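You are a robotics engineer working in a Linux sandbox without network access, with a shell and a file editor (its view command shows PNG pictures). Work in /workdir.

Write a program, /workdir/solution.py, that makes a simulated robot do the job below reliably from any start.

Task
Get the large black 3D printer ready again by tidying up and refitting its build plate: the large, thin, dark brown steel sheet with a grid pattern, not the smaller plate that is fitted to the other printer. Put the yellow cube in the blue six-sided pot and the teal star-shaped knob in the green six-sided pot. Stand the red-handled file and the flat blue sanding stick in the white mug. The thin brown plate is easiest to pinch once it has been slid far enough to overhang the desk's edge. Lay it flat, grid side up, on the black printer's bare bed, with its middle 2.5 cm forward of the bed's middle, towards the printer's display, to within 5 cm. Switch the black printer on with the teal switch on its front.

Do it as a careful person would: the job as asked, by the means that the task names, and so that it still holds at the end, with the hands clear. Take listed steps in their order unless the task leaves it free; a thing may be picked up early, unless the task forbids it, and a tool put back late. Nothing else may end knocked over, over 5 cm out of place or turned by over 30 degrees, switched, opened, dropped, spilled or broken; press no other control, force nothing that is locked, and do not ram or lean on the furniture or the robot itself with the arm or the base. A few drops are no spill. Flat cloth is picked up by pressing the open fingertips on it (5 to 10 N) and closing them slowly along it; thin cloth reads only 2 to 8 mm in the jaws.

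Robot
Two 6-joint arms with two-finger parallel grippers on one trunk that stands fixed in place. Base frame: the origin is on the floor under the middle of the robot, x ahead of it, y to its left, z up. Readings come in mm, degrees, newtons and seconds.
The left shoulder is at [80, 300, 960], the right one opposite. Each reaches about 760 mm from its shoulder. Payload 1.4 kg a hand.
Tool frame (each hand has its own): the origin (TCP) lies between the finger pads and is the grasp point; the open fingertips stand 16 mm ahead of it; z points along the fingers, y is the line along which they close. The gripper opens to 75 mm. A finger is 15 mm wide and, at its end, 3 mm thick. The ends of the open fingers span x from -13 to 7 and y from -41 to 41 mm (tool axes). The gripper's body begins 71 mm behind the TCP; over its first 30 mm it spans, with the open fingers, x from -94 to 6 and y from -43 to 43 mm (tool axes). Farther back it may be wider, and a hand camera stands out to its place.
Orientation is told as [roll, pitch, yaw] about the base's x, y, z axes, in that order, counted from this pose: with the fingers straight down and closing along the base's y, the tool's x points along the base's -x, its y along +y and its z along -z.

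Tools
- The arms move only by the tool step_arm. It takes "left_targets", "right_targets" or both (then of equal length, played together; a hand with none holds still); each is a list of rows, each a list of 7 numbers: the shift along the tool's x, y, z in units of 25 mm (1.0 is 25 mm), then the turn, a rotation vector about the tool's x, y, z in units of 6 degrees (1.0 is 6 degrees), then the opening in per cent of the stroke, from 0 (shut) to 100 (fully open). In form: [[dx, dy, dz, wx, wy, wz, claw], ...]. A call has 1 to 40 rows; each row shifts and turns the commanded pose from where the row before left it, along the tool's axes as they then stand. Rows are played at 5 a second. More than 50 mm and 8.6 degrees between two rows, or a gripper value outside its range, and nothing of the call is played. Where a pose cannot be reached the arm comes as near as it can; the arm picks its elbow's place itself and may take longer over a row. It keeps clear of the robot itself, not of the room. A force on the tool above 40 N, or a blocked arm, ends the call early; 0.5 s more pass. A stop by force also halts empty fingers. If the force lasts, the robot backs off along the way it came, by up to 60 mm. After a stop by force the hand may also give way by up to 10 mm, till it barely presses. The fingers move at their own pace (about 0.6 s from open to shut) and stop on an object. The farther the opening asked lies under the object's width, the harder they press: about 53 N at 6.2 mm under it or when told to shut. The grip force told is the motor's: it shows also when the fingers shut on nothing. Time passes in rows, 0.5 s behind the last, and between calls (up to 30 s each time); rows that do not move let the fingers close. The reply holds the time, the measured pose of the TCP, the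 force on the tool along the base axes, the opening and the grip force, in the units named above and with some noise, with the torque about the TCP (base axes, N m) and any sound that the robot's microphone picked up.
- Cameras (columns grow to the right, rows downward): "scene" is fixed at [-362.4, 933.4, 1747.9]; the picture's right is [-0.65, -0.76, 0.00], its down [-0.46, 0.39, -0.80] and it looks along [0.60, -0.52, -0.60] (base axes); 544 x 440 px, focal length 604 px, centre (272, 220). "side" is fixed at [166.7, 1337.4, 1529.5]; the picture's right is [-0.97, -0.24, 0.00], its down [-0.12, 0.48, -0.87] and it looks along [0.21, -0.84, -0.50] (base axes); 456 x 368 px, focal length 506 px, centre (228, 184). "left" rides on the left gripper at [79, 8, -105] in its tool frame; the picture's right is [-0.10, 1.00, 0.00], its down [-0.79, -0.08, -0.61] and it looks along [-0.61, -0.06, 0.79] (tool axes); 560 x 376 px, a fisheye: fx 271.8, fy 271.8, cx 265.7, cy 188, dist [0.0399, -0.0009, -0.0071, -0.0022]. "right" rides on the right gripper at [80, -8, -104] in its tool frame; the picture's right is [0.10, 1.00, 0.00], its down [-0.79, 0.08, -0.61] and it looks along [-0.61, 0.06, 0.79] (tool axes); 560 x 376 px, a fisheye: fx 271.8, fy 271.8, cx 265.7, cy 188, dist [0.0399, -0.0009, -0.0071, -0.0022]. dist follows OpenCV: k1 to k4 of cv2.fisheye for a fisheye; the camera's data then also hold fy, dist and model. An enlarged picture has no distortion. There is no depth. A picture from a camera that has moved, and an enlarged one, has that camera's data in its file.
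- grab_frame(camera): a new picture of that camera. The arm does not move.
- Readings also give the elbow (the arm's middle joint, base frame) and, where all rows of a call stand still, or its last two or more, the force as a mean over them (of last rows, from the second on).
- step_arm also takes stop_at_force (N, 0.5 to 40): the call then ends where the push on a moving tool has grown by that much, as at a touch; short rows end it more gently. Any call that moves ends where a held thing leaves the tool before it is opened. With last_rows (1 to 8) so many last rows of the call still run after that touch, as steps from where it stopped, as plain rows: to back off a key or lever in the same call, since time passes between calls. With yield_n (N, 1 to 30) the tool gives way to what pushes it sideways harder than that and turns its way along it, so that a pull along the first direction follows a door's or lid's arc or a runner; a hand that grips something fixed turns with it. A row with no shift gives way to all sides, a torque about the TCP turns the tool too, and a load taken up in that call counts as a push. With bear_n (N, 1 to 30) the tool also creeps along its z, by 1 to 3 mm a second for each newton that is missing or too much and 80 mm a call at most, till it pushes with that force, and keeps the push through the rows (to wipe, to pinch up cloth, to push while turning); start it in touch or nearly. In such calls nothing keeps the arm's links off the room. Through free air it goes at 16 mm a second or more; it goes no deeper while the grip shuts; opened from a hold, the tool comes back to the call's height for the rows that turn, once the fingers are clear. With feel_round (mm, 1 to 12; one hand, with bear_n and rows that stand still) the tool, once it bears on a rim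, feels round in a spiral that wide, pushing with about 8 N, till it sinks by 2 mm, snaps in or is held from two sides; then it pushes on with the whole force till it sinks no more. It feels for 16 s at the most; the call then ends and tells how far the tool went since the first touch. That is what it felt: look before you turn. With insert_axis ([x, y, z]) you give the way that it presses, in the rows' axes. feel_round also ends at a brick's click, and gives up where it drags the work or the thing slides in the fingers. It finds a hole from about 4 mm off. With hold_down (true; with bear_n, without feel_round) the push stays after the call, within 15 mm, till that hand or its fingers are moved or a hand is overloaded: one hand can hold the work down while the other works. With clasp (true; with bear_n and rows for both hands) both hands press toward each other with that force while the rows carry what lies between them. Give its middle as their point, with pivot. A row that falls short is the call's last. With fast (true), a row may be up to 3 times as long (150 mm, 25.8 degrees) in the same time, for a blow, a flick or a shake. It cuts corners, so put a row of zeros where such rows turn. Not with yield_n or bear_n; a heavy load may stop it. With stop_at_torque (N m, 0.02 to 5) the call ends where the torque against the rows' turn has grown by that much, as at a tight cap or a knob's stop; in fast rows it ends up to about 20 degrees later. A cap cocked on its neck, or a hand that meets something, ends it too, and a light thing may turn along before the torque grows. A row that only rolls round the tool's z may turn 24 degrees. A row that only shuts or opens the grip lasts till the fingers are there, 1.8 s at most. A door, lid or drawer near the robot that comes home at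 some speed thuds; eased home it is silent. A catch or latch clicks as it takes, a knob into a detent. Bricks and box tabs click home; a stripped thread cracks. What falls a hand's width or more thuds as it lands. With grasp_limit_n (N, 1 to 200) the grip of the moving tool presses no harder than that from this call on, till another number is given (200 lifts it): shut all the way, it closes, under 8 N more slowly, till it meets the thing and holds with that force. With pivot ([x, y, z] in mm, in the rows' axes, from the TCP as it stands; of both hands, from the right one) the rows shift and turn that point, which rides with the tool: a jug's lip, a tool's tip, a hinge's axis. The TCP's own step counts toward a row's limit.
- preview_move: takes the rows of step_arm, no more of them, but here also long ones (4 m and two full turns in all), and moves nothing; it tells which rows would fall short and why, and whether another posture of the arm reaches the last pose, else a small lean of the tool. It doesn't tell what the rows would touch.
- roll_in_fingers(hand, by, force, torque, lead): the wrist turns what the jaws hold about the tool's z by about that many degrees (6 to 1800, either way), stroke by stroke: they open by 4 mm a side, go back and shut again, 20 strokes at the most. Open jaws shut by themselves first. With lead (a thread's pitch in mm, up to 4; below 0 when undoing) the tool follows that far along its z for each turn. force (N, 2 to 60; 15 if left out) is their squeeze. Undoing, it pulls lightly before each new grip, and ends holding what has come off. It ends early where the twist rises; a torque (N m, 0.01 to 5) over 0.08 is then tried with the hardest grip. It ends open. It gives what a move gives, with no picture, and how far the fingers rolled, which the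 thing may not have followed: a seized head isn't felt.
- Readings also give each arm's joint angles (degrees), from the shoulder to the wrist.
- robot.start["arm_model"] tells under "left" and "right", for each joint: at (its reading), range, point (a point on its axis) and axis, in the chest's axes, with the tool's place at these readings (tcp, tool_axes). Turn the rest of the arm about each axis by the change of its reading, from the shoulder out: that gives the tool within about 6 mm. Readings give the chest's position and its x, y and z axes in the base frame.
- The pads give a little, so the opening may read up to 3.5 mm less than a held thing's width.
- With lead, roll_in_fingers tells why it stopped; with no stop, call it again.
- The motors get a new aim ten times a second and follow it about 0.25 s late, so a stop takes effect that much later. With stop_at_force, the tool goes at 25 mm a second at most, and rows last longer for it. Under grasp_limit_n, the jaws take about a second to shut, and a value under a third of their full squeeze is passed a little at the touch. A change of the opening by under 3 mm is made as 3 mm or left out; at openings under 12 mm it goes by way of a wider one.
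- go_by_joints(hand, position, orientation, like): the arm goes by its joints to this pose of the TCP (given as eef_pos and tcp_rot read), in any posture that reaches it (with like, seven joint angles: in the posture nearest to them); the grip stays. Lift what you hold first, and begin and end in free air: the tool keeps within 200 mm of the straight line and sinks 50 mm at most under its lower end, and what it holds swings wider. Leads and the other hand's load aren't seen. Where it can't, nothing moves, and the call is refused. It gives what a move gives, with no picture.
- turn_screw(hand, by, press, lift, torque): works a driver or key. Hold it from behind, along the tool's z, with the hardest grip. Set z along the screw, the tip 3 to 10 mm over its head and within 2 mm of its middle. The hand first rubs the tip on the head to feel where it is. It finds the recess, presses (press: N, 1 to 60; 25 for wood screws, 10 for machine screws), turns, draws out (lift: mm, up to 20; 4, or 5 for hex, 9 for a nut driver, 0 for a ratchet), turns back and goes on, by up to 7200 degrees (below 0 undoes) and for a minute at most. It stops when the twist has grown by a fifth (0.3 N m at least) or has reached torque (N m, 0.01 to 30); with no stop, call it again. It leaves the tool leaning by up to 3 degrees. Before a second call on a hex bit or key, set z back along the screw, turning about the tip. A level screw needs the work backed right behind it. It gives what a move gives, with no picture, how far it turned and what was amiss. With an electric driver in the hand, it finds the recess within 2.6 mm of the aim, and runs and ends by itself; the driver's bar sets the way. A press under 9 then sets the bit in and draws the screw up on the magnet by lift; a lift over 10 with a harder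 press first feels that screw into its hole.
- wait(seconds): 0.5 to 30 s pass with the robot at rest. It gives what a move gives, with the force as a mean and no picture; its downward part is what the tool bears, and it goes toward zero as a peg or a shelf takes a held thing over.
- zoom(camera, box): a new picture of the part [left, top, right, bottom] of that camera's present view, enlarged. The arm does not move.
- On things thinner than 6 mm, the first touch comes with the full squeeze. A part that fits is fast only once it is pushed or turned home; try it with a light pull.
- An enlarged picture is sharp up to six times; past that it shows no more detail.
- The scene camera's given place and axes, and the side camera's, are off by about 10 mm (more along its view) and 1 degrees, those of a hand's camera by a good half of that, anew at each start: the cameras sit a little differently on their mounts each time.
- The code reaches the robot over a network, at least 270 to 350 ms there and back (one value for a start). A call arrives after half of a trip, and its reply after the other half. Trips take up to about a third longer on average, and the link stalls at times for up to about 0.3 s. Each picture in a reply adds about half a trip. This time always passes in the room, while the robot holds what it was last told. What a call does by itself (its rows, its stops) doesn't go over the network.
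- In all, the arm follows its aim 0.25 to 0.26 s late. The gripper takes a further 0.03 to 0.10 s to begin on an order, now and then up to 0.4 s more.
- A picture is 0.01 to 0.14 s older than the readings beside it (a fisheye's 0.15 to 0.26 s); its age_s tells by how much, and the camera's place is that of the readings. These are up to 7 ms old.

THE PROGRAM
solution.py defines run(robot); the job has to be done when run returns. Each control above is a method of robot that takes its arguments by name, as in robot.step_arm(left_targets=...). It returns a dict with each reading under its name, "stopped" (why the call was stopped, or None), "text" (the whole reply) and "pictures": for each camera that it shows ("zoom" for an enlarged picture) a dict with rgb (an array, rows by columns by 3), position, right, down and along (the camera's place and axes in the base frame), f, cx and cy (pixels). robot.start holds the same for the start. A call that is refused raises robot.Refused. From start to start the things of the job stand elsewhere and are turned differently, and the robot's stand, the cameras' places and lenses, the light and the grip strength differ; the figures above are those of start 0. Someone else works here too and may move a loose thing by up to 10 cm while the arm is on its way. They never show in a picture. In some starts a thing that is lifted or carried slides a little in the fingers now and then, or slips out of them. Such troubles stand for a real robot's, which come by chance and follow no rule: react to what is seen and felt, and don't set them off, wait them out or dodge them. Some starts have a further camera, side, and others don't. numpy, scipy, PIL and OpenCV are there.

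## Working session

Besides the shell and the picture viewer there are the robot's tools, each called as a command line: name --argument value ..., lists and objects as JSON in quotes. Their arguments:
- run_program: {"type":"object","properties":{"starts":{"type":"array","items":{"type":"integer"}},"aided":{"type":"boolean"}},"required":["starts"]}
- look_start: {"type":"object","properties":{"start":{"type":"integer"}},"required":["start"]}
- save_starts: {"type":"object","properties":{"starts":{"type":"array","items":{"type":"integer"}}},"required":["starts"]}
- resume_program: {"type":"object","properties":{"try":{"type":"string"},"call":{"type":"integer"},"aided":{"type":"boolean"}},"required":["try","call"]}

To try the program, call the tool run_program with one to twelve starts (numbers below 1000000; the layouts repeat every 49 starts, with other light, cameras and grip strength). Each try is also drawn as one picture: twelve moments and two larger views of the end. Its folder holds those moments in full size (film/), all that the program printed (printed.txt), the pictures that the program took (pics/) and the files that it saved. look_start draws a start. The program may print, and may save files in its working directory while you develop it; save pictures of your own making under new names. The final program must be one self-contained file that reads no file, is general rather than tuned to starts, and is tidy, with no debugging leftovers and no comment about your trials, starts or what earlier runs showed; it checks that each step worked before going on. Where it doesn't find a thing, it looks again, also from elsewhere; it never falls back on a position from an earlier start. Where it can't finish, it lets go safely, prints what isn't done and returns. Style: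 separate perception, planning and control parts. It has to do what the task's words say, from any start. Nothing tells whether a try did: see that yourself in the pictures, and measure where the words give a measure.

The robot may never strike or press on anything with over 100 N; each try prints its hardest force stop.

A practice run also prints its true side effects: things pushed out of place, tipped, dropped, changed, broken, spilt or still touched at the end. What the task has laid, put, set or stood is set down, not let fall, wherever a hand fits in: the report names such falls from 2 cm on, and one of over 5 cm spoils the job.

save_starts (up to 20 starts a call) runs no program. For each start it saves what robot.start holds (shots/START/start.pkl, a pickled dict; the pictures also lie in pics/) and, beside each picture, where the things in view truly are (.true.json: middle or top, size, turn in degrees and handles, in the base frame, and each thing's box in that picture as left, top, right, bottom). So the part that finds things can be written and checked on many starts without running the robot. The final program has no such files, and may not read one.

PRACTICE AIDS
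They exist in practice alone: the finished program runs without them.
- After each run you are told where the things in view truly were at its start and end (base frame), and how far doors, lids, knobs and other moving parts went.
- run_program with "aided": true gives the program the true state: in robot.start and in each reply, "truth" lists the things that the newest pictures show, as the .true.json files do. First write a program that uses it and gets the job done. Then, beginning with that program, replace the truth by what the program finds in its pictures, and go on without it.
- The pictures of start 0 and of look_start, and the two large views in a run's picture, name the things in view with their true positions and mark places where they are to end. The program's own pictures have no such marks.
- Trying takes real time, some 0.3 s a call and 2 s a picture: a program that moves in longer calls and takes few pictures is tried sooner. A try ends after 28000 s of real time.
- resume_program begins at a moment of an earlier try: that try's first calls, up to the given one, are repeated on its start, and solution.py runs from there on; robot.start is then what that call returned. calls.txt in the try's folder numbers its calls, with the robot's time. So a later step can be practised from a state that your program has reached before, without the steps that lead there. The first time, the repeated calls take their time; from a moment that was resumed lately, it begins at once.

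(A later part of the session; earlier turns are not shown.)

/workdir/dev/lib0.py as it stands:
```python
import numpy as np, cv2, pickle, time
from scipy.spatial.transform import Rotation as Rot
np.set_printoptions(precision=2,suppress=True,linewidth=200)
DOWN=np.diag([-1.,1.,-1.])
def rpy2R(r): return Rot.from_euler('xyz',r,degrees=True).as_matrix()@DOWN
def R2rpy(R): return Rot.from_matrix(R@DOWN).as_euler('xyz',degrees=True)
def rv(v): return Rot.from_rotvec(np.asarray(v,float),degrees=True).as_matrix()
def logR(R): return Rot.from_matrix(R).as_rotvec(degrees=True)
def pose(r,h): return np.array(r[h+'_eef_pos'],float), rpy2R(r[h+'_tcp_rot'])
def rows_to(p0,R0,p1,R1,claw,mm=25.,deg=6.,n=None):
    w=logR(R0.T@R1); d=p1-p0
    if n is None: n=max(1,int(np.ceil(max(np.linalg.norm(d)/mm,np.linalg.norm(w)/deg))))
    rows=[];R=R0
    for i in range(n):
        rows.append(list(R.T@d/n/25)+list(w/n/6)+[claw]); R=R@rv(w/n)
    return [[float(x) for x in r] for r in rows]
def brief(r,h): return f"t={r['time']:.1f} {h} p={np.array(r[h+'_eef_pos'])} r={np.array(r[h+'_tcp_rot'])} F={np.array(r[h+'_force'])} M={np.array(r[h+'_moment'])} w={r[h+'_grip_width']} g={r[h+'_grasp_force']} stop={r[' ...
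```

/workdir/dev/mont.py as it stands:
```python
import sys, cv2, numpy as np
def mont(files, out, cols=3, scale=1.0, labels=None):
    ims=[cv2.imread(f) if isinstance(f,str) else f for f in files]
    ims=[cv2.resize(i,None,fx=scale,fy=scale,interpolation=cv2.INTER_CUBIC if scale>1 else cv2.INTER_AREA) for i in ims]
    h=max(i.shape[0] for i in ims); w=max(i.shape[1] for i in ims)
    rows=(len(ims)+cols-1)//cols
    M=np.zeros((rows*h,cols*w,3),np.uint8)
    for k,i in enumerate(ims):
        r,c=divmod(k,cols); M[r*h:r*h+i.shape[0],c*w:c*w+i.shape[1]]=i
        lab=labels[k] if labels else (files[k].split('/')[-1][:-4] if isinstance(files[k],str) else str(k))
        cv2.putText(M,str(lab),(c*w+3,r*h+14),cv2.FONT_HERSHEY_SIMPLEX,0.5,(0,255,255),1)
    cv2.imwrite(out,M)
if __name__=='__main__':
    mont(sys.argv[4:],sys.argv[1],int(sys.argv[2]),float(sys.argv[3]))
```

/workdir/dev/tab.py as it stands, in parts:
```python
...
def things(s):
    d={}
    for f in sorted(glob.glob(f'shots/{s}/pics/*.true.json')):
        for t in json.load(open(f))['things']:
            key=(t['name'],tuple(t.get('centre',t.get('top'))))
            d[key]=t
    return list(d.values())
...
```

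```bash
cd /workdir; ls runs/*/ runs/*/pics; head -c 2500 runs/004_start0/printed.txt; cat runs/004_start0/calls.txt | cut -c1-150; ls pics
```

```text
runs/004_start0/:
calls.txt
film
film.png
pics
printed.txt
solution.py

runs/004_start0/pics:
000_left.json
000_left.png
000_right.json
000_right.png
000_scene.json
000_scene.png
000_side.json
000_side.png
005_zoom.json
005_zoom.png
006_zoom.json
006_zoom.png
007_zoom.json
007_zoom.png
009_zoom.json
009_zoom.png
010_zoom.json
010_zoom.png
011_left.json
011_left.png
017_left.json
017_left.png
019_left.json
019_left.png
021_left.json
021_left.png
['stopped', 'text', 'time', 'left_eef_pos', 'left_tcp_rot', 'left_force', 'left_mean force', 'left_moment', 'left_grip_width', 'left_grasp_force', 'left_joint angles', 'left_elbow', 'right_eef_pos', 'right_tcp_rot', 'right_force', 'right_mean force', 'right_moment', 'right_grip_width', 'right_grasp_force', 'right_joint angles', 'right_elbow', "left joints allow a turn about the tool's z of", 'chest position', 'chest axes', 'pictures'] []
time: 0.9
left_eef_pos: [396.7, 299.3, 885.6]
left_tcp_rot: [0.4, 0.1, -0.6]
left_force: [0.5, 0.6, 0.2]
left_mean force: [-0.11, 0.01, -0.25]
left_moment: [-0.01, 0.04, 0.02]
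left_grip_width: 75.0
left_grasp_force: 0.1
left_joint angles: [0.4, 26.7, 0.0, 93.2, 60.2, 90.4, -0.3]
left_elbow: [199.0, 299.1, 1195.9]
right_eef_pos: [397.0, -301.1, 884.5]
right_tcp_rot: [0.2, 0.0, 0.1]
right_force: [0.1, -0.1, -0.2]
right_mean force: [-0.02, -0.09, 0.29]
right_moment: [0.0, -0.03, 0.0]
right_grip_width: 75.0
right_grasp_force: 0.1
right_joint angles: [-0.2, 26.8, 0.0, 93.3, 59.9, 89.8, -0.3]
right_elbow: [199.0, -300.9, 1196.2]
left joints allow a turn about the tool's z of: [120.0, -120.0]
chest position: [-0.0, -0.0, 959.9]
chest axes: [[1.0, 0.0, 0.0], [0.0, 1.0, 0.0], [0.0, 0.0, 1.0]]
t=2.0 left p=[396.7 299.3 885.6] r=[ 0.4  0.1 -0.6] F=[ 0.2 -0.2  1. ] M=[-0.02  0.    0.02] w=75.0 g=0.1 stop=None
t=3.1 left p=[396.7 299.3 885.6] r=[ 0.4  0.1 -0.6] F=[-1.  -0.5 -0.8] M=[-0.03 -0.01  0.01] w=75.0 g=0.1 stop=None
t=4.1 left p=[396.7 299.3 885.6] r=[ 0.4  0.1 -0.6] F=[-0.4 -0.1  0.6] M=[0.01 0.   0.03] w=75.0 g=0.0 stop=None
dict_keys(['stopped', 'text', '1.90 times; it has an f, cx and cy of its own', 'pictures']) {'zoom': {'position': array([318.2, 306.9, 989.9]), 'right': array([0.11, 0.99, 0.01]), 'down': array([ 0.79, -0.09,  0.61]), 'along': array([ 0.61, -0.06, -0.79]), 'f': 516.7, 'cx': 690.4, 'cy': 647.8, 'age_s': 0.198, 'rgb': (560, 560, 3)}}
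1.90 times; it has an f, cx and cy of its own
dict_keys(['stopped', 'text', 'taken', 'pictures'])
taken
every row is in reach
left hand would fall short: row 6, 7, 8, 9, 10, 11, 12, 13, 14, 15 (row 6: joint 4 at its end (1 is at the shoulder); short by 4.0 mm and 0.0 degrees; no clear posture reaches the last pose from here)
t=9.6 left p=[329.8 173.2 848.1] r=[0.2 0.6 0. ] F=[ 2.7 -0.5  0.2] M=[-0.04  0.08 -0.06] w=75.0 g=0.1 stop=None
t=11.5 left p=[329.7 173.2 848.1] r=[0.2 0.6 0. ] F=[ 4.  -1.4 -0.4] M=[ 0.02  0.06 -0.05] w=75.0 g=0.1 stop=None
t=13.5 left p=[350.  230.6 8271 0.9 s step_arm
2 2.0 s step_arm
3 3.1 s step_arm
4 4.1 s step_arm
5 4.5 s zoom
6 5.0 s zoom
7 5.4 s zoom
8 5.9 s zoom
9 6.3 s zoom
10 6.8 s grab_frame
11 7.3 s preview_move
12 7.6 s preview_move
13 9.6 s step_arm
14 11.5 s wait
15 11.8 s grab_frame
16 13.5 s go_by_joints
17 13.8 s grab_frame
18 16.0 s step_arm
19 16.3 s grab_frame
20 18.2 s go_by_joints
```

```bash
cd /workdir; R=runs/004_start0/pics; python3 dev/mont.py v/a.png 3 1 $R/005_zoom.png $R/006_zoom.png $R/007_zoom.png $R/009_zoom.png $R/010_zoom.png $R/017_left.png $R/019_left.png $R/021_left.png; cat $R/005_zoom.json $R/006_zoom.json
```

```text
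{"position": [318.2, 306.9, 989.9], "right": [0.1078, 0.9942, 0.0074], "down": [0.7868, -0.0899, 0.6106], "along": [0.6078, -0.06, -0.7918], "f": 516.7, "cx": 690.4, "cy": 647.8, "age_s": 0.198}{"position": [166.7, 1337.4, 1529.5], "right": [-0.9714, -0.2376, 0.0], "down": [-0.1186, 0.4848, -0.8665], "along": [0.2059, -0.8417, -0.4991], "f": 3720.7, "cx": -117.9, "cy": -81.0, "age_s": 0.035}
```

View /workdir/v/a.png

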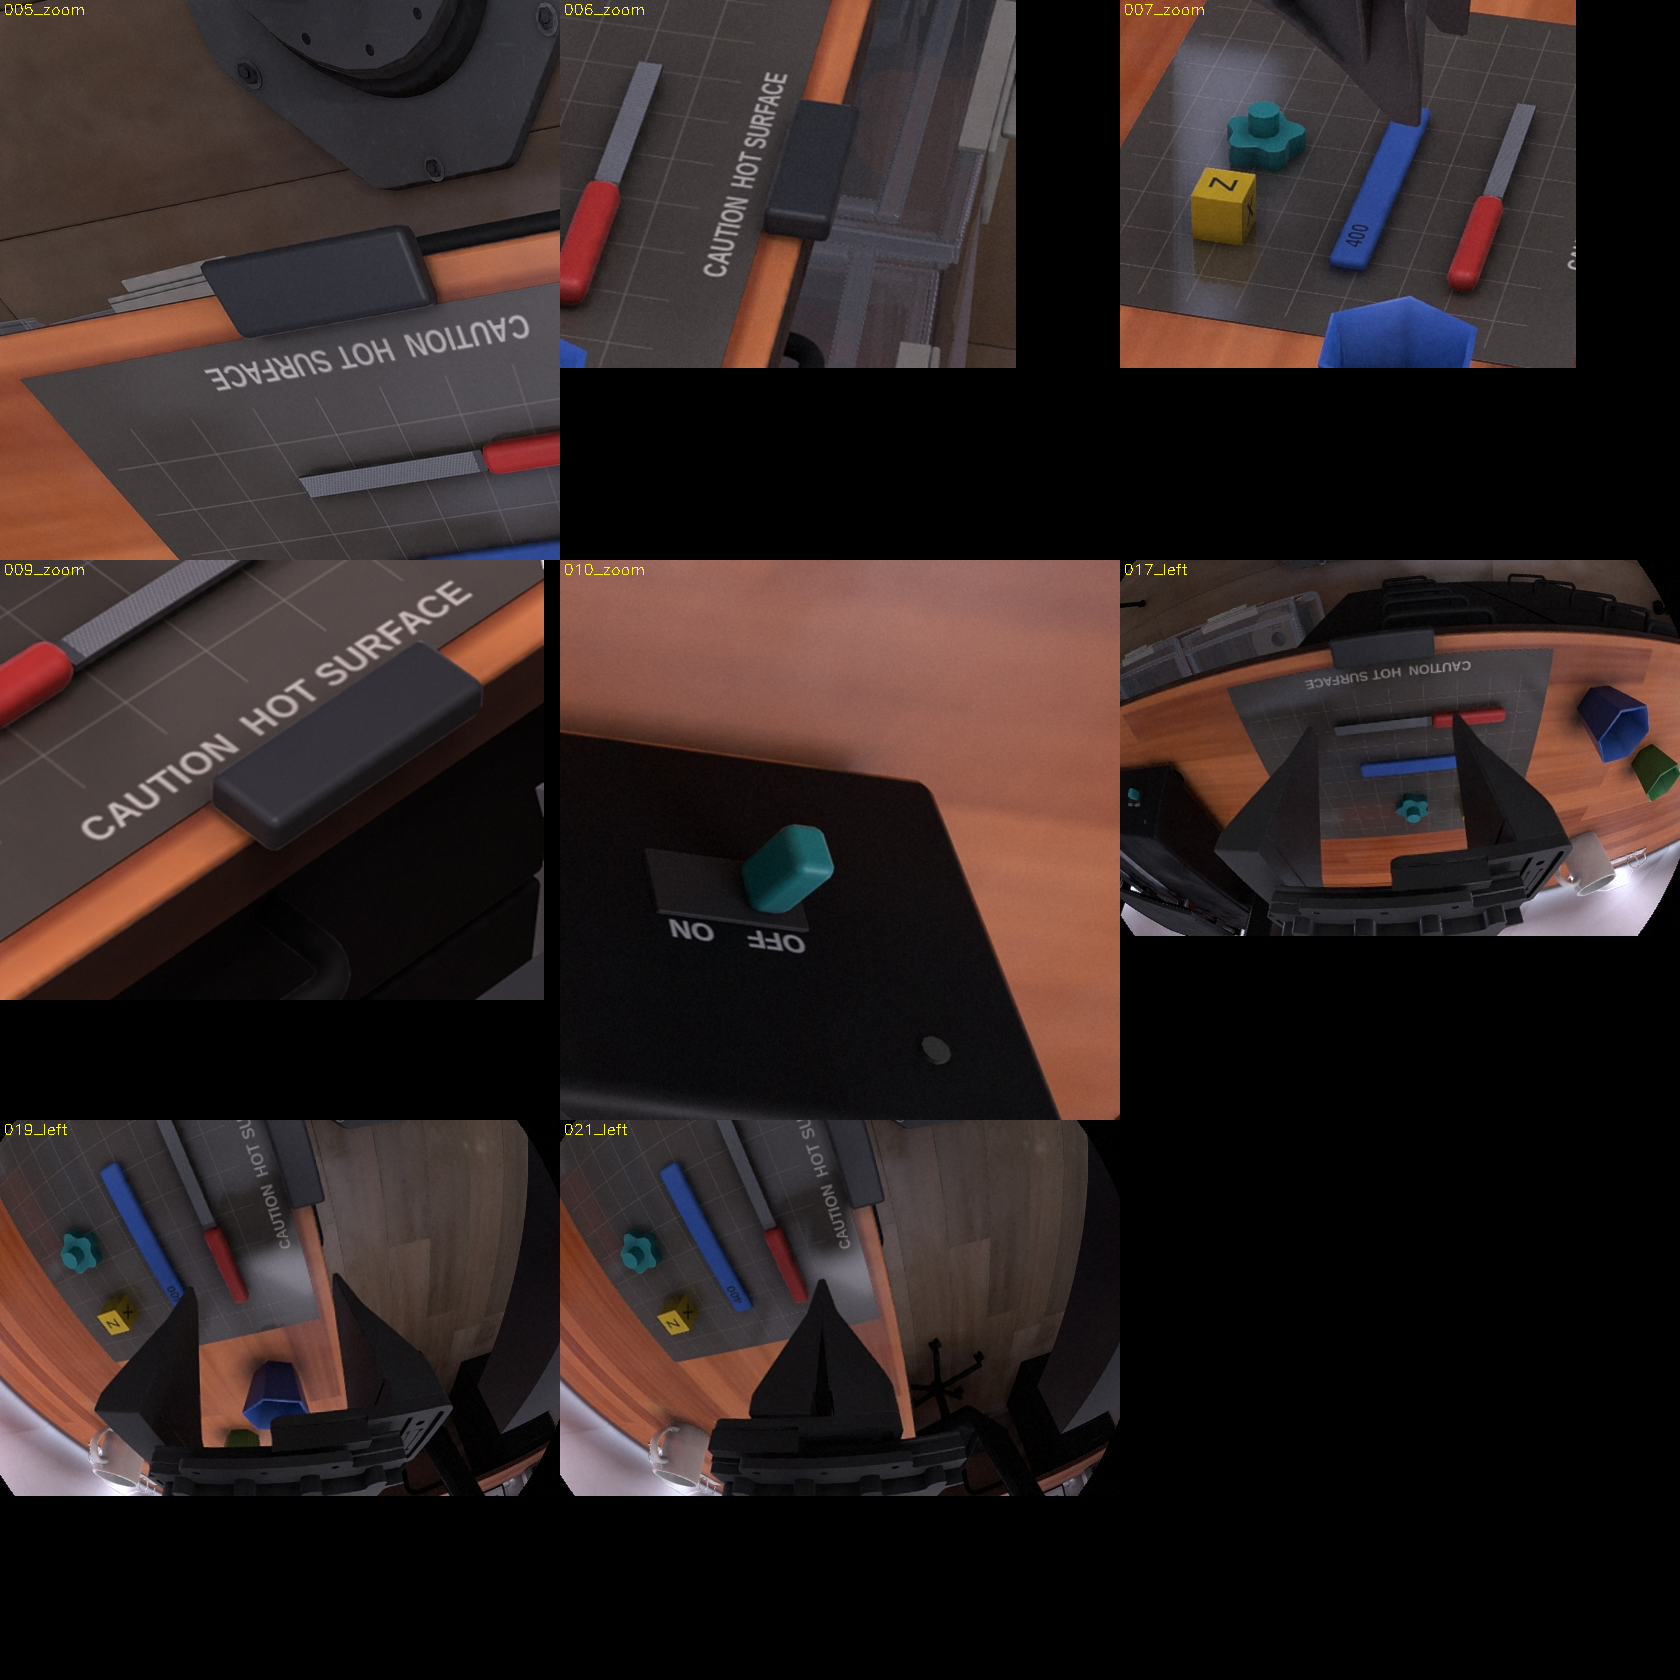

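```bash
cd /workdir; cat > dev/cam.py <<'E'
import numpy as np, cv2, json
from scipy.spatial.transform import Rotation as Rot
class Cam:
    def __init__(s,d,rgb=None):
        s.p=np.array(d['position'],float)
        R=np.array([d['right'],d['down'],d['along']],float).T
        U,_,V=np.linalg.svd(R); s.R=U@V
        s.f=d['f'];s.cx=d['cx'];s.cy=d['cy'];s.k=np.array(d['dist']) if d.get('model')=='fisheye' else None
        s.rgb=d.get('rgb',rgb)
    def proj(s,P):
        q=(np.asarray(P,float)-s.p)@s.R
        if s.k is None: return np.stack([s.f*q[...,0]/q[...,2]+s.cx,s.f*q[...,1]/q[...,2]+s.cy],-1)
        r=np.hypot(q[...,0],q[...,1])+1e-9; t=np.arctan2(r,q[...,2]); t2=t*t
        td=t*(1+t2*(s.k[0]+t2*(s.k[1]+t2*(s.k[2]+t2*s.k[3]))))
        td=np.where(t>1.4,9,td)
        return np.stack([s.f*td*q[...,0]/r+s.cx,s.f*td*q[...,1]/r+s.cy],-1)
    def ray(s,uv):
        uv=np.asarray(uv,float); x=(uv[...,0]-s.cx)/s.f;y=(uv[...,1]-s.cy)/s.f
        if s.k is None: d=np.stack([x,y,np.ones_like(x)],-1); d/=np.linalg.norm(d,axis=-1,keepdims=True)
        else:
            td=np.hypot(x,y)+1e-9;t=td.copy()
            for _ in range(8):
                t2=t*t;t=td/(1+t2*(s.k[0]+t2*(s.k[1]+t2*(s.k[2]+t2*s.k[3]))))
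            d=np.stack([np.sin(t)*x/td,np.sin(t)*y/td,np.cos(t)],-1)
        return d@s.R.T
    def hit(s,uv,z):
        d=s.ray(uv); return s.p+d*((z-s.p[2])/d[...,2])[...,None]
    def bird(s,x0,x1,y0,y1,z,res=1.):
        X,Y=np.meshgrid(np.arange(x1,x0,-res),np.arange(y1,y0,-res),indexing='ij')
        uv=s.proj(np.stack([X,Y,np.full_like(X,z)],-1)).astype(np.float32)-0.5
        return cv2.remap(s.rgb,uv[...,0],uv[...,1],cv2.INTER_LINEAR)
def load(path):
    path=path.replace('.png','')
    return Cam(json.load(open(path+'.json')),cv2.imread(path+'.png')[...,::-1].copy())
E
python3 -c "
import sys; sys.path.insert(0,'dev')
from cam import *; from mont import mont
ims=[];L=[]
for f in ['shots/5/pics/000_scene','shots/0/pics/000_left','runs/004_start0/pics/017_left','runs/004_start0/pics/019_left','shots/8/pics/000_left','shots/11/pics/000_left','shots/16/pics/000_left','shots/49/pics/000_left']:
    c=load(f)
    s=int(f.split('/')[1]) if f[0]=='s' else 0
    from tab import things
    T=things(s); pc=[t for t in T if t['name']=='build plate'][0]['centre']
    b=c.bird(pc[0]-200,pc[0]+200,pc[1]-200,pc[1]+200,741.,1.)[...,::-1].copy()
    cv2.rectangle(b,(50,63),(350,337),(0,255,0),1)
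    ims.append(b);L.append(f)
mont(ims,'v/a.png',4,1.1,L)
"
```

```text
(no output)
```

View /workdir/v/a.png

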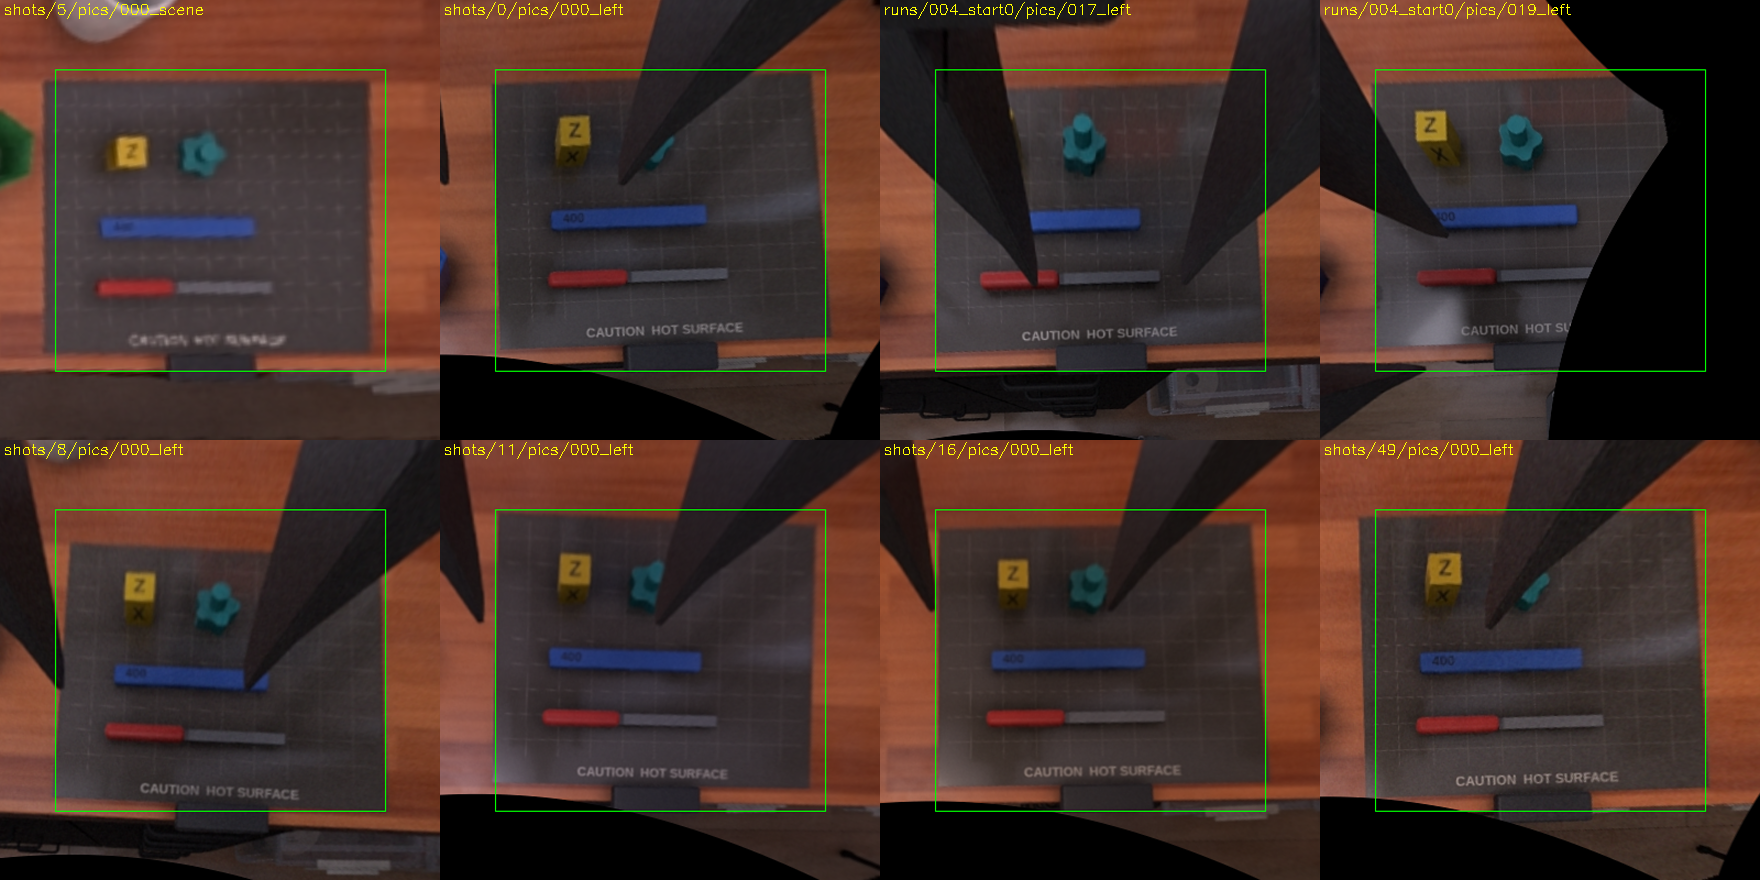

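```bash
cd /workdir; cat > dev/kin.py <<'E'
SIDE={'left':1,'right':-1}
def ik(h,p,R):
    """returns (azimuth,j2,j3,j4,bend,roll), margin"""
    w=p-44.2*R[:,0]-166.2*R[:,2]
    d=w-np.array([60,300*SIDE[h],960.])
    az=np.arctan2(d[1],d[0]); e=np.array([np.cos(az),np.sin(az),0]); n=np.array([-e[1],e[0],0])
    z=R[:,2]; bend=np.arcsin(np.clip(z@n,-1,1)); pit=np.arctan2(z@e,z[2])%(2*np.pi)
    r=np.hypot(d[0],d[1])-20-74*np.sin(pit); hh=d[2]-74*np.cos(pit)
    D=np.hypot(r,hh); L1,L2=264.,252.3
    c=(D*D-L1*L1-L2*L2)/(2*L1*L2)
    el=np.arccos(np.clip(c,-1,1))
    j2=np.arctan2(r,hh)-np.arctan2(L2*np.sin(el),L1+L2*np.cos(el))
    j3=el+np.radians(13.7); j4=pit-j2-j3
    a=e*np.cos(pit)-np.array([0,0,1])*np.sin(pit)
    roll=np.arctan2(-(R[:,1]@a),R[:,0]@a)
    q=np.degrees([az,j2,j3,j4,bend,roll])
    m=min(88-abs(q[3]),88-abs(q[4]),118-abs(q[5]),175-q[2],118-q[1],q[1]+88,(L1+L2-D))
    return q,m
def look_R(yaw,pitch,lean=0):
    return rv([0,0,yaw])@rv([0,-pitch,0])@rv([lean,0,0])@DOWN
E
cat > dev/e2.py <<'E'
def go(robot,r,h,p1,R1,claw=100,**k):
    p,R=pose(r,h)
    rows=rows_to(p,R,np.array(p1,float),R1,claw,mm=40,deg=8)
    for i in range(0,len(rows),40): r=robot.step_arm(**{h+'_targets':rows[i:i+40]},**k)
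    return r
def run(robot):
    r=robot.start; log=[]
    T={t['name']:t for t in r['truth']} if isinstance(r['truth'],list) else {t['name']:t for t in r['truth']['things']}
    pc=np.array(T['build plate']['centre'])
    for k in range(4):
        r=robot.step_arm(left_targets=[[0,0,-1,0,0,0,100]]);print(brief(r,'left'))
        r=robot.step_arm(left_targets=[[0,0,1,0,0,0,100]]);print(brief(r,'left'))
    for k in range(10):
        r=robot.step_arm(left_targets=[[0.02,0,0,0,0,0,100]]);print(brief(r,'left'))
    rng=np.random.default_rng(1)
    for h,N in (('left',36),('right',10)):
        n=0;tries=0
        while n<N and tries<200000:
            tries+=1
            p=np.array([rng.uniform(250,700),pc[1]+rng.uniform(-230,230),rng.uniform(870,1020)])
            R=look_R(rng.uniform(-100,100),0)
            t=rng.uniform(0,50); az=np.arctan2(p[1]-300*SIDE[h],p[0]-60)+rng.normal()*0.6
            R=rv(t*np.array([np.sin(az),-np.cos(az),0]))@R
            if h=='right' and (p[0]>T['portal printer power switch']['centre'][0]-30 or p[2]<930): continue
            if p[1]<T['portal printer power switch']['centre'][1]+170: continue
            q,m=ik(h,p,R)
            if m<5: continue
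            c=p+R@[79,0,-105]; al=R@[-.61,0,.79]
            if c[2]<900: continue
            hit=c+al*(740-c[2])/al[2]
            if al[2]>-0.5 or np.linalg.norm(hit[:2]-pc[:2])>170 : continue
            p0,R0=pose(r,h); w=logR(R0.T@R)
            if min(ik(h,p0+(p-p0)*u,R0@rv(w*u))[1] for u in np.linspace(0,1,10))<2: continue
            r=go(robot,r,h,p,R,0); r=robot.wait(seconds=0.5); n+=1
            g=robot.grab_frame(camera=h)
            print(p,R2rpy(R),brief(r,h),q,r[h+'_joint angles'])
            log.append((h,{k:v for k,v in r.items() if k not in('pictures','truth')},g['pictures'][h]))
        if h=='left': r=robot.go_by_joints(hand='left',position=[250,600,950],orientation=[0,0,30])
    pickle.dump((robot.start['arm_model'],T,log),open('calib.pkl','wb'))
E
cat dev/lib0.py dev/kin.py dev/e2.py > solution.py; python3 -c "
exec(open('solution.py').read())
print(ik('left',np.array([350.0, 230.6, 827.8]),rpy2R([0.4, -0.1, 79.9])))
print(ik('left',np.array([396.7, 299.3, 885.6]),rpy2R([0.4, 0.1, -0.6])))
"
```

```text
(array([ -5.04,  16.33, 122.53,  41.53,   0.13, -84.94]), np.float64(33.05567501212471))
(array([-0.35, 26.77, 93.03, 60.29,  0.4 ,  0.25]), np.float64(27.70623786980873))
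```

run_program --starts '[0,8]' --aided true

```text
start 0: the program ran to its end; ended at 224 s after 157 calls; force stops 0; side effects: none; picture: runs/005_start0/film.png
truly, at the start (base frame, mm): test cube middle [505.0, 253.0, 754.0], turned -90.0 degrees; printed plant pot middle [388.0, 392.0, 768.0], turned -175.0 degrees; printed star knob middle [505.0, 183.0, 753.0], turned -90.0 degrees; printed plant pot middle [485.0, 533.0, 768.0], turned -100.0 degrees; hand file middle [385.0, 198.0, 747.0], turned -90.0 degrees; mug middle [690.0, 475.0, 787.0], turned -96.0 degrees; sanding stick middle [440.0, 203.0, 745.0], turned -90.0 degrees; build plate middle [438.0, 173.0, 746.0], turned -90.0 degrees; portal printer bed compartment top [678.0, -290.0, 885.0], turned -90.0 degrees; portal printer power switch middle [405.0, -158.0, 794.0], slid to 0.0 (shut 0.0, open 14.0); portal printer print button middle [411.0, -345.0, 796.0], slid to -0.0 (shut 0.0, open 3.0); portal printer heat button middle [411.0, -385.0, 796.0], slid to -0.0 (shut 0.0, open 3.0); portal printer level button middle [411.0, -425.0, 796.0], slid to -0.0 (shut 0.0, open 3.0); portal printer bed middle [690.0, -290.0, 875.0], slid to -70.0 (shut -70.0, open 90.0); middle desk unit top drawer middle [528.0, 232.0, 627.0], slid to 0.0 (shut 0.0, open 400.0); filament spool middle [475.0, -668.0, 858.0], turned -172.0 degrees
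truly, at the end (base frame, mm): test cube middle [505.0, 253.0, 754.0], turned -90.0 degrees; printed plant pot middle [388.0, 392.0, 768.0], turned -175.0 degrees; printed star knob middle [505.0, 183.0, 753.0], turned -90.0 degrees; printed plant pot middle [485.0, 533.0, 768.0], turned -100.0 degrees; hand file middle [385.0, 198.0, 747.0], turned -90.0 degrees; mug middle [690.0, 475.0, 787.0], turned -96.0 degrees; sanding stick middle [440.0, 203.0, 745.0], turned -90.0 degrees; build plate middle [438.0, 173.0, 746.0], turned -90.0 degrees; portal printer bed compartment top [678.0, -290.0, 885.0], turned -90.0 degrees; portal printer power switch middle [405.0, -158.0, 794.0], slid to 0.0 (shut 0.0, open 14.0); left desk unit top drawer middle [528.0, 600.0, 627.0], slid to 0.0 (shut 0.0, open 400.0)
truly, parts that move: portal printer power switch slides from 0 (shut) to 14 (open) mm: 0 at the start, 0 to 0 on the way, 0 at the end; portal printer print button slides from 0 (shut) to 3 (open) mm: -0 at the start, -0 to -0 on the way, -0 at the end; portal printer heat button slides from 0 (shut) to 3 (open) mm: -0 at the start, -0 to -0 on the way, -0 at the end; portal printer level button slides from 0 (shut) to 3 (open) mm: -0 at the start, -0 to -0 on the way, -0 at the end; portal printer bed slides from -70 (shut) to 90 (open) mm: -70 at the start, -70 to -70 on the way, -70 at the end; middle desk unit top drawer slides from 0 (shut) to 400 (open) mm: 0 at the start, 0 to 0 on the way, 0 at the end; portal printer gantry slides from 0 (shut) to 250 (open) mm: 250 at the start, 250 to 250 on the way, 250 at the end; middle desk unit fourth drawer slides from 0 (shut) to 400 (open) mm: 0 at the start, 0 to 0 on the way, 0 at the end
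17] [19.5, 26.9, 0.0, 74.8, 66.2, 78.5, 89.8]
[299.17 118.48 936.17] [ 35.94  27.89 -26.24] t=184.8 right p=[301.7 120.  942.3] r=[ 36.8  27.2 -26. ] F=[ 0.  -0.4  1.4] M=[-0.06 -0.04  0.  ] w=0.0 g=40.7 stop=None [ 44.84  25.92 101.04  21.89  33.27  89.8 ] [44.9, 25.4, 0.0, 100.5, 22.0, 57.2, 89.8]
[258.62 113.32 970.76] [ 21.65  -3.85 -21.55] t=188.5 right p=[256.7 110.2 963.7] r=[ 20.6  -2.7 -21.5] F=[-0.9 -2.2 -1.2] M=[0.07 0.04 0.  ] w=0.0 g=40.9 stop=None [58.9  22.67 82.65 52.71 -0.02 79.71] [58.6, 23.1, 0.0, 83.4, 52.8, 89.1, 79.8]
[319.51  21.61 985.13] [-0.76 -8.18 84.07] t=193.9 right p=[319.   25.5 988.4] r=[-1.2 -9.  84. ] F=[-0.3  0.8  0.2] M=[ 0.07  0.03 -0.02] w=0.0 g=40.4 stop=None [ 52.81  35.47  55.8   81.33   3.58 -30.97] [53.1, 35.3, 0.0, 55.4, 81.0, 86.4, -30.5]
[254.79 143.88 958.29] [ 24.3   -8.75 -17.05] t=199.2 right p=[255.5 140.7 951.4] r=[ 23.   -8.6 -16.5] F=[3.  4.2 0.2] M=[-0.05  0.09  0.05] w=0.0 g=40.5 stop=None [62.43 26.17 81.03 47.28 -3.5  76.8 ] [62.2, 26.8, 0.0, 81.2, 47.7, 93.3, 76.2]
[306.31 116.3  960.77] [21.73 -7.66 22.96] t=202.8 right p=[304.3 115.7 968.7] r=[22.1 -8.8 22.5] F=[-1.8 -1.3  0.1] M=[-0.06 -0.02 -0.04] w=0.0 g=40.5 stop=None [51.65 42.51 53.04 67.17 15.39 29.56] [51.9, 40.5, 0.0, 54.8, 66.1, 75.0, 30.1]
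[269.95  71.28 967.45] [-8.72 -6.26 63.34] t=206.6 right p=[271.8  73.5 960.5] r=[-7.9 -5.5 63. ] F=[1.6 4.1 0.8] M=[ 0.06  0.03 -0.03] w=0.0 g=40.5 stop=None [63.87 42.27 49.11 82.43 -8.78  0.53] [63.5, 44.0, 0.0, 47.8, 82.8, 98.0, 0.4]
[356.47 181.96 949.55] [ 39.39   7.5  -17.13] t=211.7 right p=[355.4 180.3 947.2] r=[ 38.7   6.8 -16.6] F=[2.7 3.3 0.6] M=[-0.03 -0.02 -0.02] w=0.0 g=40.5 stop=None [48.34 40.99 68.96 35.11 20.81 74.77] [48.5, 41.1, 0.0, 68.8, 35.9, 69.7, 73.8]
[310.08  96.7  940.42] [  7.82 -16.44  29.95] t=216.1 right p=[311.1  97.7 942.3] r=[  9.  -16.3  29.3] F=[3.1 5.  0.9] M=[ 0.04  0.03 -0.04] w=0.0 g=40.7 stop=None [55.5  37.29 63.88 60.67  0.1  24.44] [55.1, 37.2, 0.0, 63.8, 60.5, 88.9, 24.7]
[ 309.88   18.7  1000.19] [27.79  5.61 -3.73] t=220.1 right p=[ 309.5   19.2 1001.3] r=[27.3  4.4 -3.4] F=[2.8 1.6 0.3] M=[-0.02 -0.08  0.04] w=0.0 g=40.7 stop=None [38.09 20.61 81.65 62.1  23.9  46.54] [38.6, 20.3, 0.0, 81.5, 62.1, 67.2, 46.3]
[287.33  52.48 989.39] [ 18.74  30.67 -34.93] t=223.7 right p=[287.7  50.7 992.7] r=[ 19.   30.7 -34.8] F=[1.2 0.6 0.6] M=[-0.07 -0.04  0.03] w=0.0 g=40.8 stop=None [39.36 20.83 90.21 56.6  33.5  83.2 ] [39.1, 20.4, 0.0, 90.1, 57.0, 56.3, 82.9]

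start 8: the program ran to its end; ended at 226 s after 157 calls; force stops 0; side effects: none; picture: runs/005_start8/film.png
truly, at the start (base frame, mm): test cube middle [555.0, 312.0, 754.0], turned -90.0 degrees; printed plant pot middle [511.0, 469.0, 768.0], turned -107.0 degrees; printed star knob middle [555.0, 242.0, 753.0], turned -90.0 degrees; printed plant pot middle [457.0, 575.0, 768.0], turned 50.0 degrees; hand file middle [435.0, 257.0, 747.0], turned -90.0 degrees; mug middle [761.0, 406.0, 787.0], turned 33.0 degrees; sanding stick middle [490.0, 262.0, 745.0], turned -90.0 degrees; build plate middle [488.0, 232.0, 746.0], turned -90.0 degrees; portal printer bed compartment top [728.0, -290.0, 885.0], turned -90.0 degrees; portal printer power switch middle [455.0, -158.0, 794.0], slid to 0.0 (shut 0.0, open 14.0); portal printer print button middle [461.0, -345.0, 796.0], slid to -0.0 (shut 0.0, open 3.0); portal printer heat button middle [461.0, -385.0, 796.0], slid to -0.0 (shut 0.0, open 3.0); portal printer level button middle [461.0, -425.0, 796.0], slid to -0.0 (shut 0.0, open 3.0); middle desk unit top drawer middle [578.0, 232.0, 627.0], slid to 0.0 (shut 0.0, open 400.0); portal printer bed middle [740.0, -290.0, 875.0], slid to -70.0 (shut -70.0, open 90.0); filament spool middle [525.0, -668.0, 858.0], turned -172.0 degrees
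truly, at the end (base frame, mm): test cube middle [555.0, 312.0, 754.0], turned -90.0 degrees; printed plant pot middle [511.0, 469.0, 768.0], turned -107.0 degrees; printed star knob middle [555.0, 242.0, 753.0], turned -90.0 degrees; printed plant pot middle [457.0, 575.0, 768.0], turned 50.0 degrees; hand file middle [435.0, 257.0, 747.0], turned -90.0 degrees; mug middle [761.0, 406.0, 787.0], turned 33.0 degrees; sanding stick middle [490.0, 262.0, 745.0], turned -90.0 degrees; build plate middle [488.0, 232.0, 746.0], turned -90.0 degrees; portal printer bed compartment top [728.0, -290.0, 885.0], turned -90.0 degrees; portal printer power switch middle [455.0, -158.0, 794.0], slid to 0.0 (shut 0.0, open 14.0); desk light power switch middle [371.0, 893.0, 694.0], slid to 14.0 (shut 0.0, open 14.0); portal printer print button middle [461.0, -345.0, 796.0], slid to -0.0 (shut 0.0, open 3.0); middle desk unit top drawer middle [578.0, 232.0, 627.0], slid to 0.0 (shut 0.0, open 400.0)
truly, parts that move: portal printer power switch slides from 0 (shut) to 14 (open) mm: 0 at the start, 0 to 0 on the way, 0 at the end; portal printer print button slides from 0 (shut) to 3 (open) mm: -0 at the start, -0 to -0 on the way, -0 at the end; portal printer heat button slides from 0 (shut) to 3 (open) mm: -0 at the start, -0 to -0 on the way, -0 at the end; portal printer level button slides from 0 (shut) to 3 (open) mm: -0 at the start, -0 to -0 on the way, -0 at the end; middle desk unit top drawer slides from 0 (shut) to 400 (open) mm: 0 at the start, 0 to 0 on the way, 0 at the end; portal printer bed slides from -70 (shut) to 90 (open) mm: -70 at the start, -70 to -70 on the way, -70 at the end; spool stand front roller turns from 0 (shut) to 360 (open) degrees: 0.4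 at the start, 0.4 to 0.4 on the way, 0.4 at the end; left desk unit top drawer slides from 0 (shut) to 400 (open) mm: 0 at the start, 0 to 0 on the way, 0 at the end
0, -27.1, 0.0, 148.0, 24.5, 77.4, 67.4]
[255.14  96.15 959.81] [40.58 -7.96 12.37] t=192.0 right p=[253.6  94.4 959.9] r=[40.  -8.  12.2] F=[-2.1 -2.1 -0.2] M=[-0.06 -0.01  0.  ] w=0.0 g=41.9 stop=None [50.52 17.26 99.96 29.99 26.52 43.14] [50.7, 16.8, 0.0, 100.4, 30.3, 64.1, 43.3]
[338.78  31.96 938.54] [-5.36 -5.48 88.25] t=196.8 right p=[340.5  35.6 942.9] r=[-5.3 -6.7 88. ] F=[1.  0.8 2.2] M=[ 0.03  0.05 -0.01] w=0.0 g=41.5 stop=None [ 53.78  38.8   61.46  72.19  -1.32 -34.31] [53.6, 38.9, 0.0, 60.3, 72.3, 90.6, -34.2]
[337.87  44.79 955.37] [-26.29 -13.04  58.67] t=200.4 right p=[336.6  41.3 949. ] r=[-26.  -12.1  59.4] F=[-0.8 -2.2 -1.4] M=[0.01 0.06 0.03] w=0.0 g=41.5 stop=None [ 60.65  37.67  62.87  67.39 -26.72   2.16] [60.5, 37.2, 0.0, 65.1, 66.2, 116.2, 1.2]
[294.32  14.53 948.22] [ 3.65 -5.43 50.82] t=203.7 right p=[294.1  18.7 943.9] r=[ 2.8 -5.3 50.6] F=[2.9 5.  1.7] M=[ 0.01 -0.08 -0.01] w=0.0 g=41.7 stop=None [51.71 32.27 69.62 72.62  3.56  0.88] [52.4, 33.1, 0.0, 69.3, 72.2, 87.4, 1.8]
[405.25 127.2  974.27] [ 27.56   9.03 -23.01] t=208.3 right p=[404.1 124.4 980.8] r=[ 28.1   8.9 -22.7] F=[ 0.   0.1 -0.3] M=[-0.02 -0.05  0.  ] w=0.0 g=41.9 stop=None [41.25 51.85 38.48 67.52 19.04 70.24] [41.1, 50.4, 0.0, 39.9, 67.1, 70.7, 69.9]
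[299.17 177.48 936.17] [ 34.53  29.7  -26.03] t=211.6 right p=[301.8 178.3 930.1] r=[ 33.7  29.6 -26.7] F=[ 4.3  3.6 -0.6] M=[-0.05 -0.02 -0.04] w=0.0 g=41.6 stop=None [49.73 35.83 85.92 26.15 32.35 94.72] [49.6, 36.9, 0.0, 85.2, 26.5, 58.0, 94.7]
[258.62 172.32 970.76] [ 21.8   -2.79 -21.35] t=215.2 right p=[257.2 169.6 971.5] r=[ 22.2  -2.  -21.5] F=[ 0.3 -0.5 -2. ] M=[ 0.04  0.05 -0.03] w=0.0 g=42.3 stop=None [62.36 35.72 63.13 59.18 -0.24 83.13] [62.1, 34.5, 0.0, 65.2, 58.1, 89.5, 83.3]
[254.79 202.88 958.29] [ 24.63  -7.7  -16.85] t=218.0 right p=[253.8 201.5 969.9] r=[ 25.5  -7.6 -16.9] F=[-3.4 -5.4 -1.4] M=[ 0.04  0.1  -0.01] w=0.0 g=42.0 stop=None [65.35 39.91 59.65 54.95 -3.67 79.68] [65.3, 38.7, 0.0, 59.4, 55.5, 93.4, 79.7]
[289.68 243.31 983.37] [36.35  1.01 -5.9 ] t=221.2 right p=[290.7 246.4 983. ] r=[36.3  0.2 -6.3] F=[-5.3 -7.7 -1.7] M=[ 0.03 -0.05 -0.02] w=0.0 g=41.8 stop=None [58.89 51.86 39.2  55.57 15.38 69.76] [59.3, 52.5, 0.0, 38.0, 55.8, 75.7, 70.0]
[397.9   40.29 963.  ] [ 25.34 -10.8   25.59] t=225.0 right p=[401.7  42.5 958.4] r=[ 24.9 -10.5  25.9] F=[-3.3 -2.9 -1.6] M=[ 0.   -0.06 -0.01] w=0.0 g=41.9 stop=None [36.48 45.2  48.43 70.82 22.85 11.61] [36.5, 47.2, 0.0, 45.8, 71.9, 67.4, 11.4]
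```

```bash
cd /workdir; head -18 runs/005_start0/printed.txt | cut -c1-110; ls runs/005_start0
```

```text
t=0.9 left p=[393.3 299.6 903.7] r=[ 0.4  1.2 -0.6] F=[-0.5  0.9 -1.9] M=[-0.01 -0.04  0.01] w=75.0 g=0.0 stop
t=2.0 left p=[398.5 299.2 890.1] r=[ 0.4 -0.8 -0.6] F=[ 0.4 -0.3  3.2] M=[0.02 0.05 0.02] w=75.0 g=0.1 stop=No
t=3.1 left p=[393.6 298.7 903.7] r=[ 0.4  1.1 -0.7] F=[ 0.3 -0.2 -1.8] M=[ 0.02 -0.05 -0.01] w=75.0 g=0.1 stop
t=4.1 left p=[398.8 299.5 890.3] r=[ 0.4 -0.8 -0.6] F=[0.8 0.2 1.9] M=[-0.01 -0.01 -0.02] w=75.0 g=0.0 stop=No
t=5.2 left p=[393.6 299.2 904.4] r=[ 0.4  1.1 -0.6] F=[-2.2  0.6 -3.1] M=[-0.02 -0.04  0.  ] w=75.0 g=0.1 stop
t=6.3 left p=[398.9 299.4 890.4] r=[ 0.4 -0.8 -0.6] F=[-0.6  0.5  1.6] M=[-0.02  0.08  0.03] w=75.0 g=0.0 stop
t=7.3 left p=[393.1 298.7 904.2] r=[ 0.4  1.2 -0.7] F=[ 0.4  0.3 -3.7] M=[-0.01 -0.04 -0.01] w=75.0 g=0.1 stop
t=8.3 left p=[399.3 299.5 890.7] r=[ 0.4 -0.9 -0.6] F=[0.2 1.  2.4] M=[ 0.01  0.05 -0.01] w=75.0 g=0.0 stop=No
t=9.4 left p=[398.  299.4 889.6] r=[ 0.4 -0.6 -0.6] F=[-0.7 -0.1  1.5] M=[-0.04  0.    0.01] w=75.0 g=0.1 stop
t=10.4 left p=[397.  299.3 889. ] r=[ 0.4 -0.5 -0.6] F=[ 0.1 -0.3  1.2] M=[ 0.01  0.05 -0.03] w=75.0 g=0.1 sto
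t=11.5 left p=[396.8 299.6 888.4] r=[ 0.4 -0.4 -0.6] F=[ 2.2 -0.5  1.1] M=[-0.03  0.    0.05] w=75.0 g=0.0 sto
t=12.5 left p=[396.7 299.5 888.3] r=[ 0.4 -0.4 -0.6] F=[ 0.7 -0.3  1.4] M=[-0.03  0.01 -0.01] w=75.0 g=0.1 sto
t=13.6 left p=[396.7 299.5 888.3] r=[ 0.4 -0.4 -0.6] F=[0.4 0.1 1. ] M=[-0.01  0.02  0.  ] w=75.0 g=0.1 stop=N
t=14.6 left p=[395.1 299.3 887.2] r=[ 0.4 -0.2 -0.6] F=[ 1.4 -0.2  1. ] M=[-0.01  0.03 -0.02] w=75.0 g=0.0 sto
t=15.7 left p=[394.  299.5 886.4] r=[ 0.4  0.  -0.6] F=[ 2.3 -1.2  0.5] M=[ 0.02  0.03 -0.01] w=75.0 g=0.0 sto
t=16.7 left p=[393.9 299.5 886.4] r=[ 0.4  0.  -0.6] F=[ 2.5  0.8 -0.3] M=[-0.02  0.05  0.02] w=75.0 g=0.0 sto
t=17.8 left p=[393.5 299.3 886.1] r=[ 0.4  0.1 -0.6] F=[1.7 1.3 0.4] M=[ 0.02  0.   -0.03] w=75.0 g=0.1 stop=N
t=18.8 left p=[391.5 299.5 885. ] r=[ 0.4  0.4 -0.6] F=[ 1.6 -0.3  0.9] M=[ 0.04  0.05 -0.01] w=75.0 g=0.1 sto
calib.pkl
calls.txt
film
film.png
pics
printed.txt
solution.py
```

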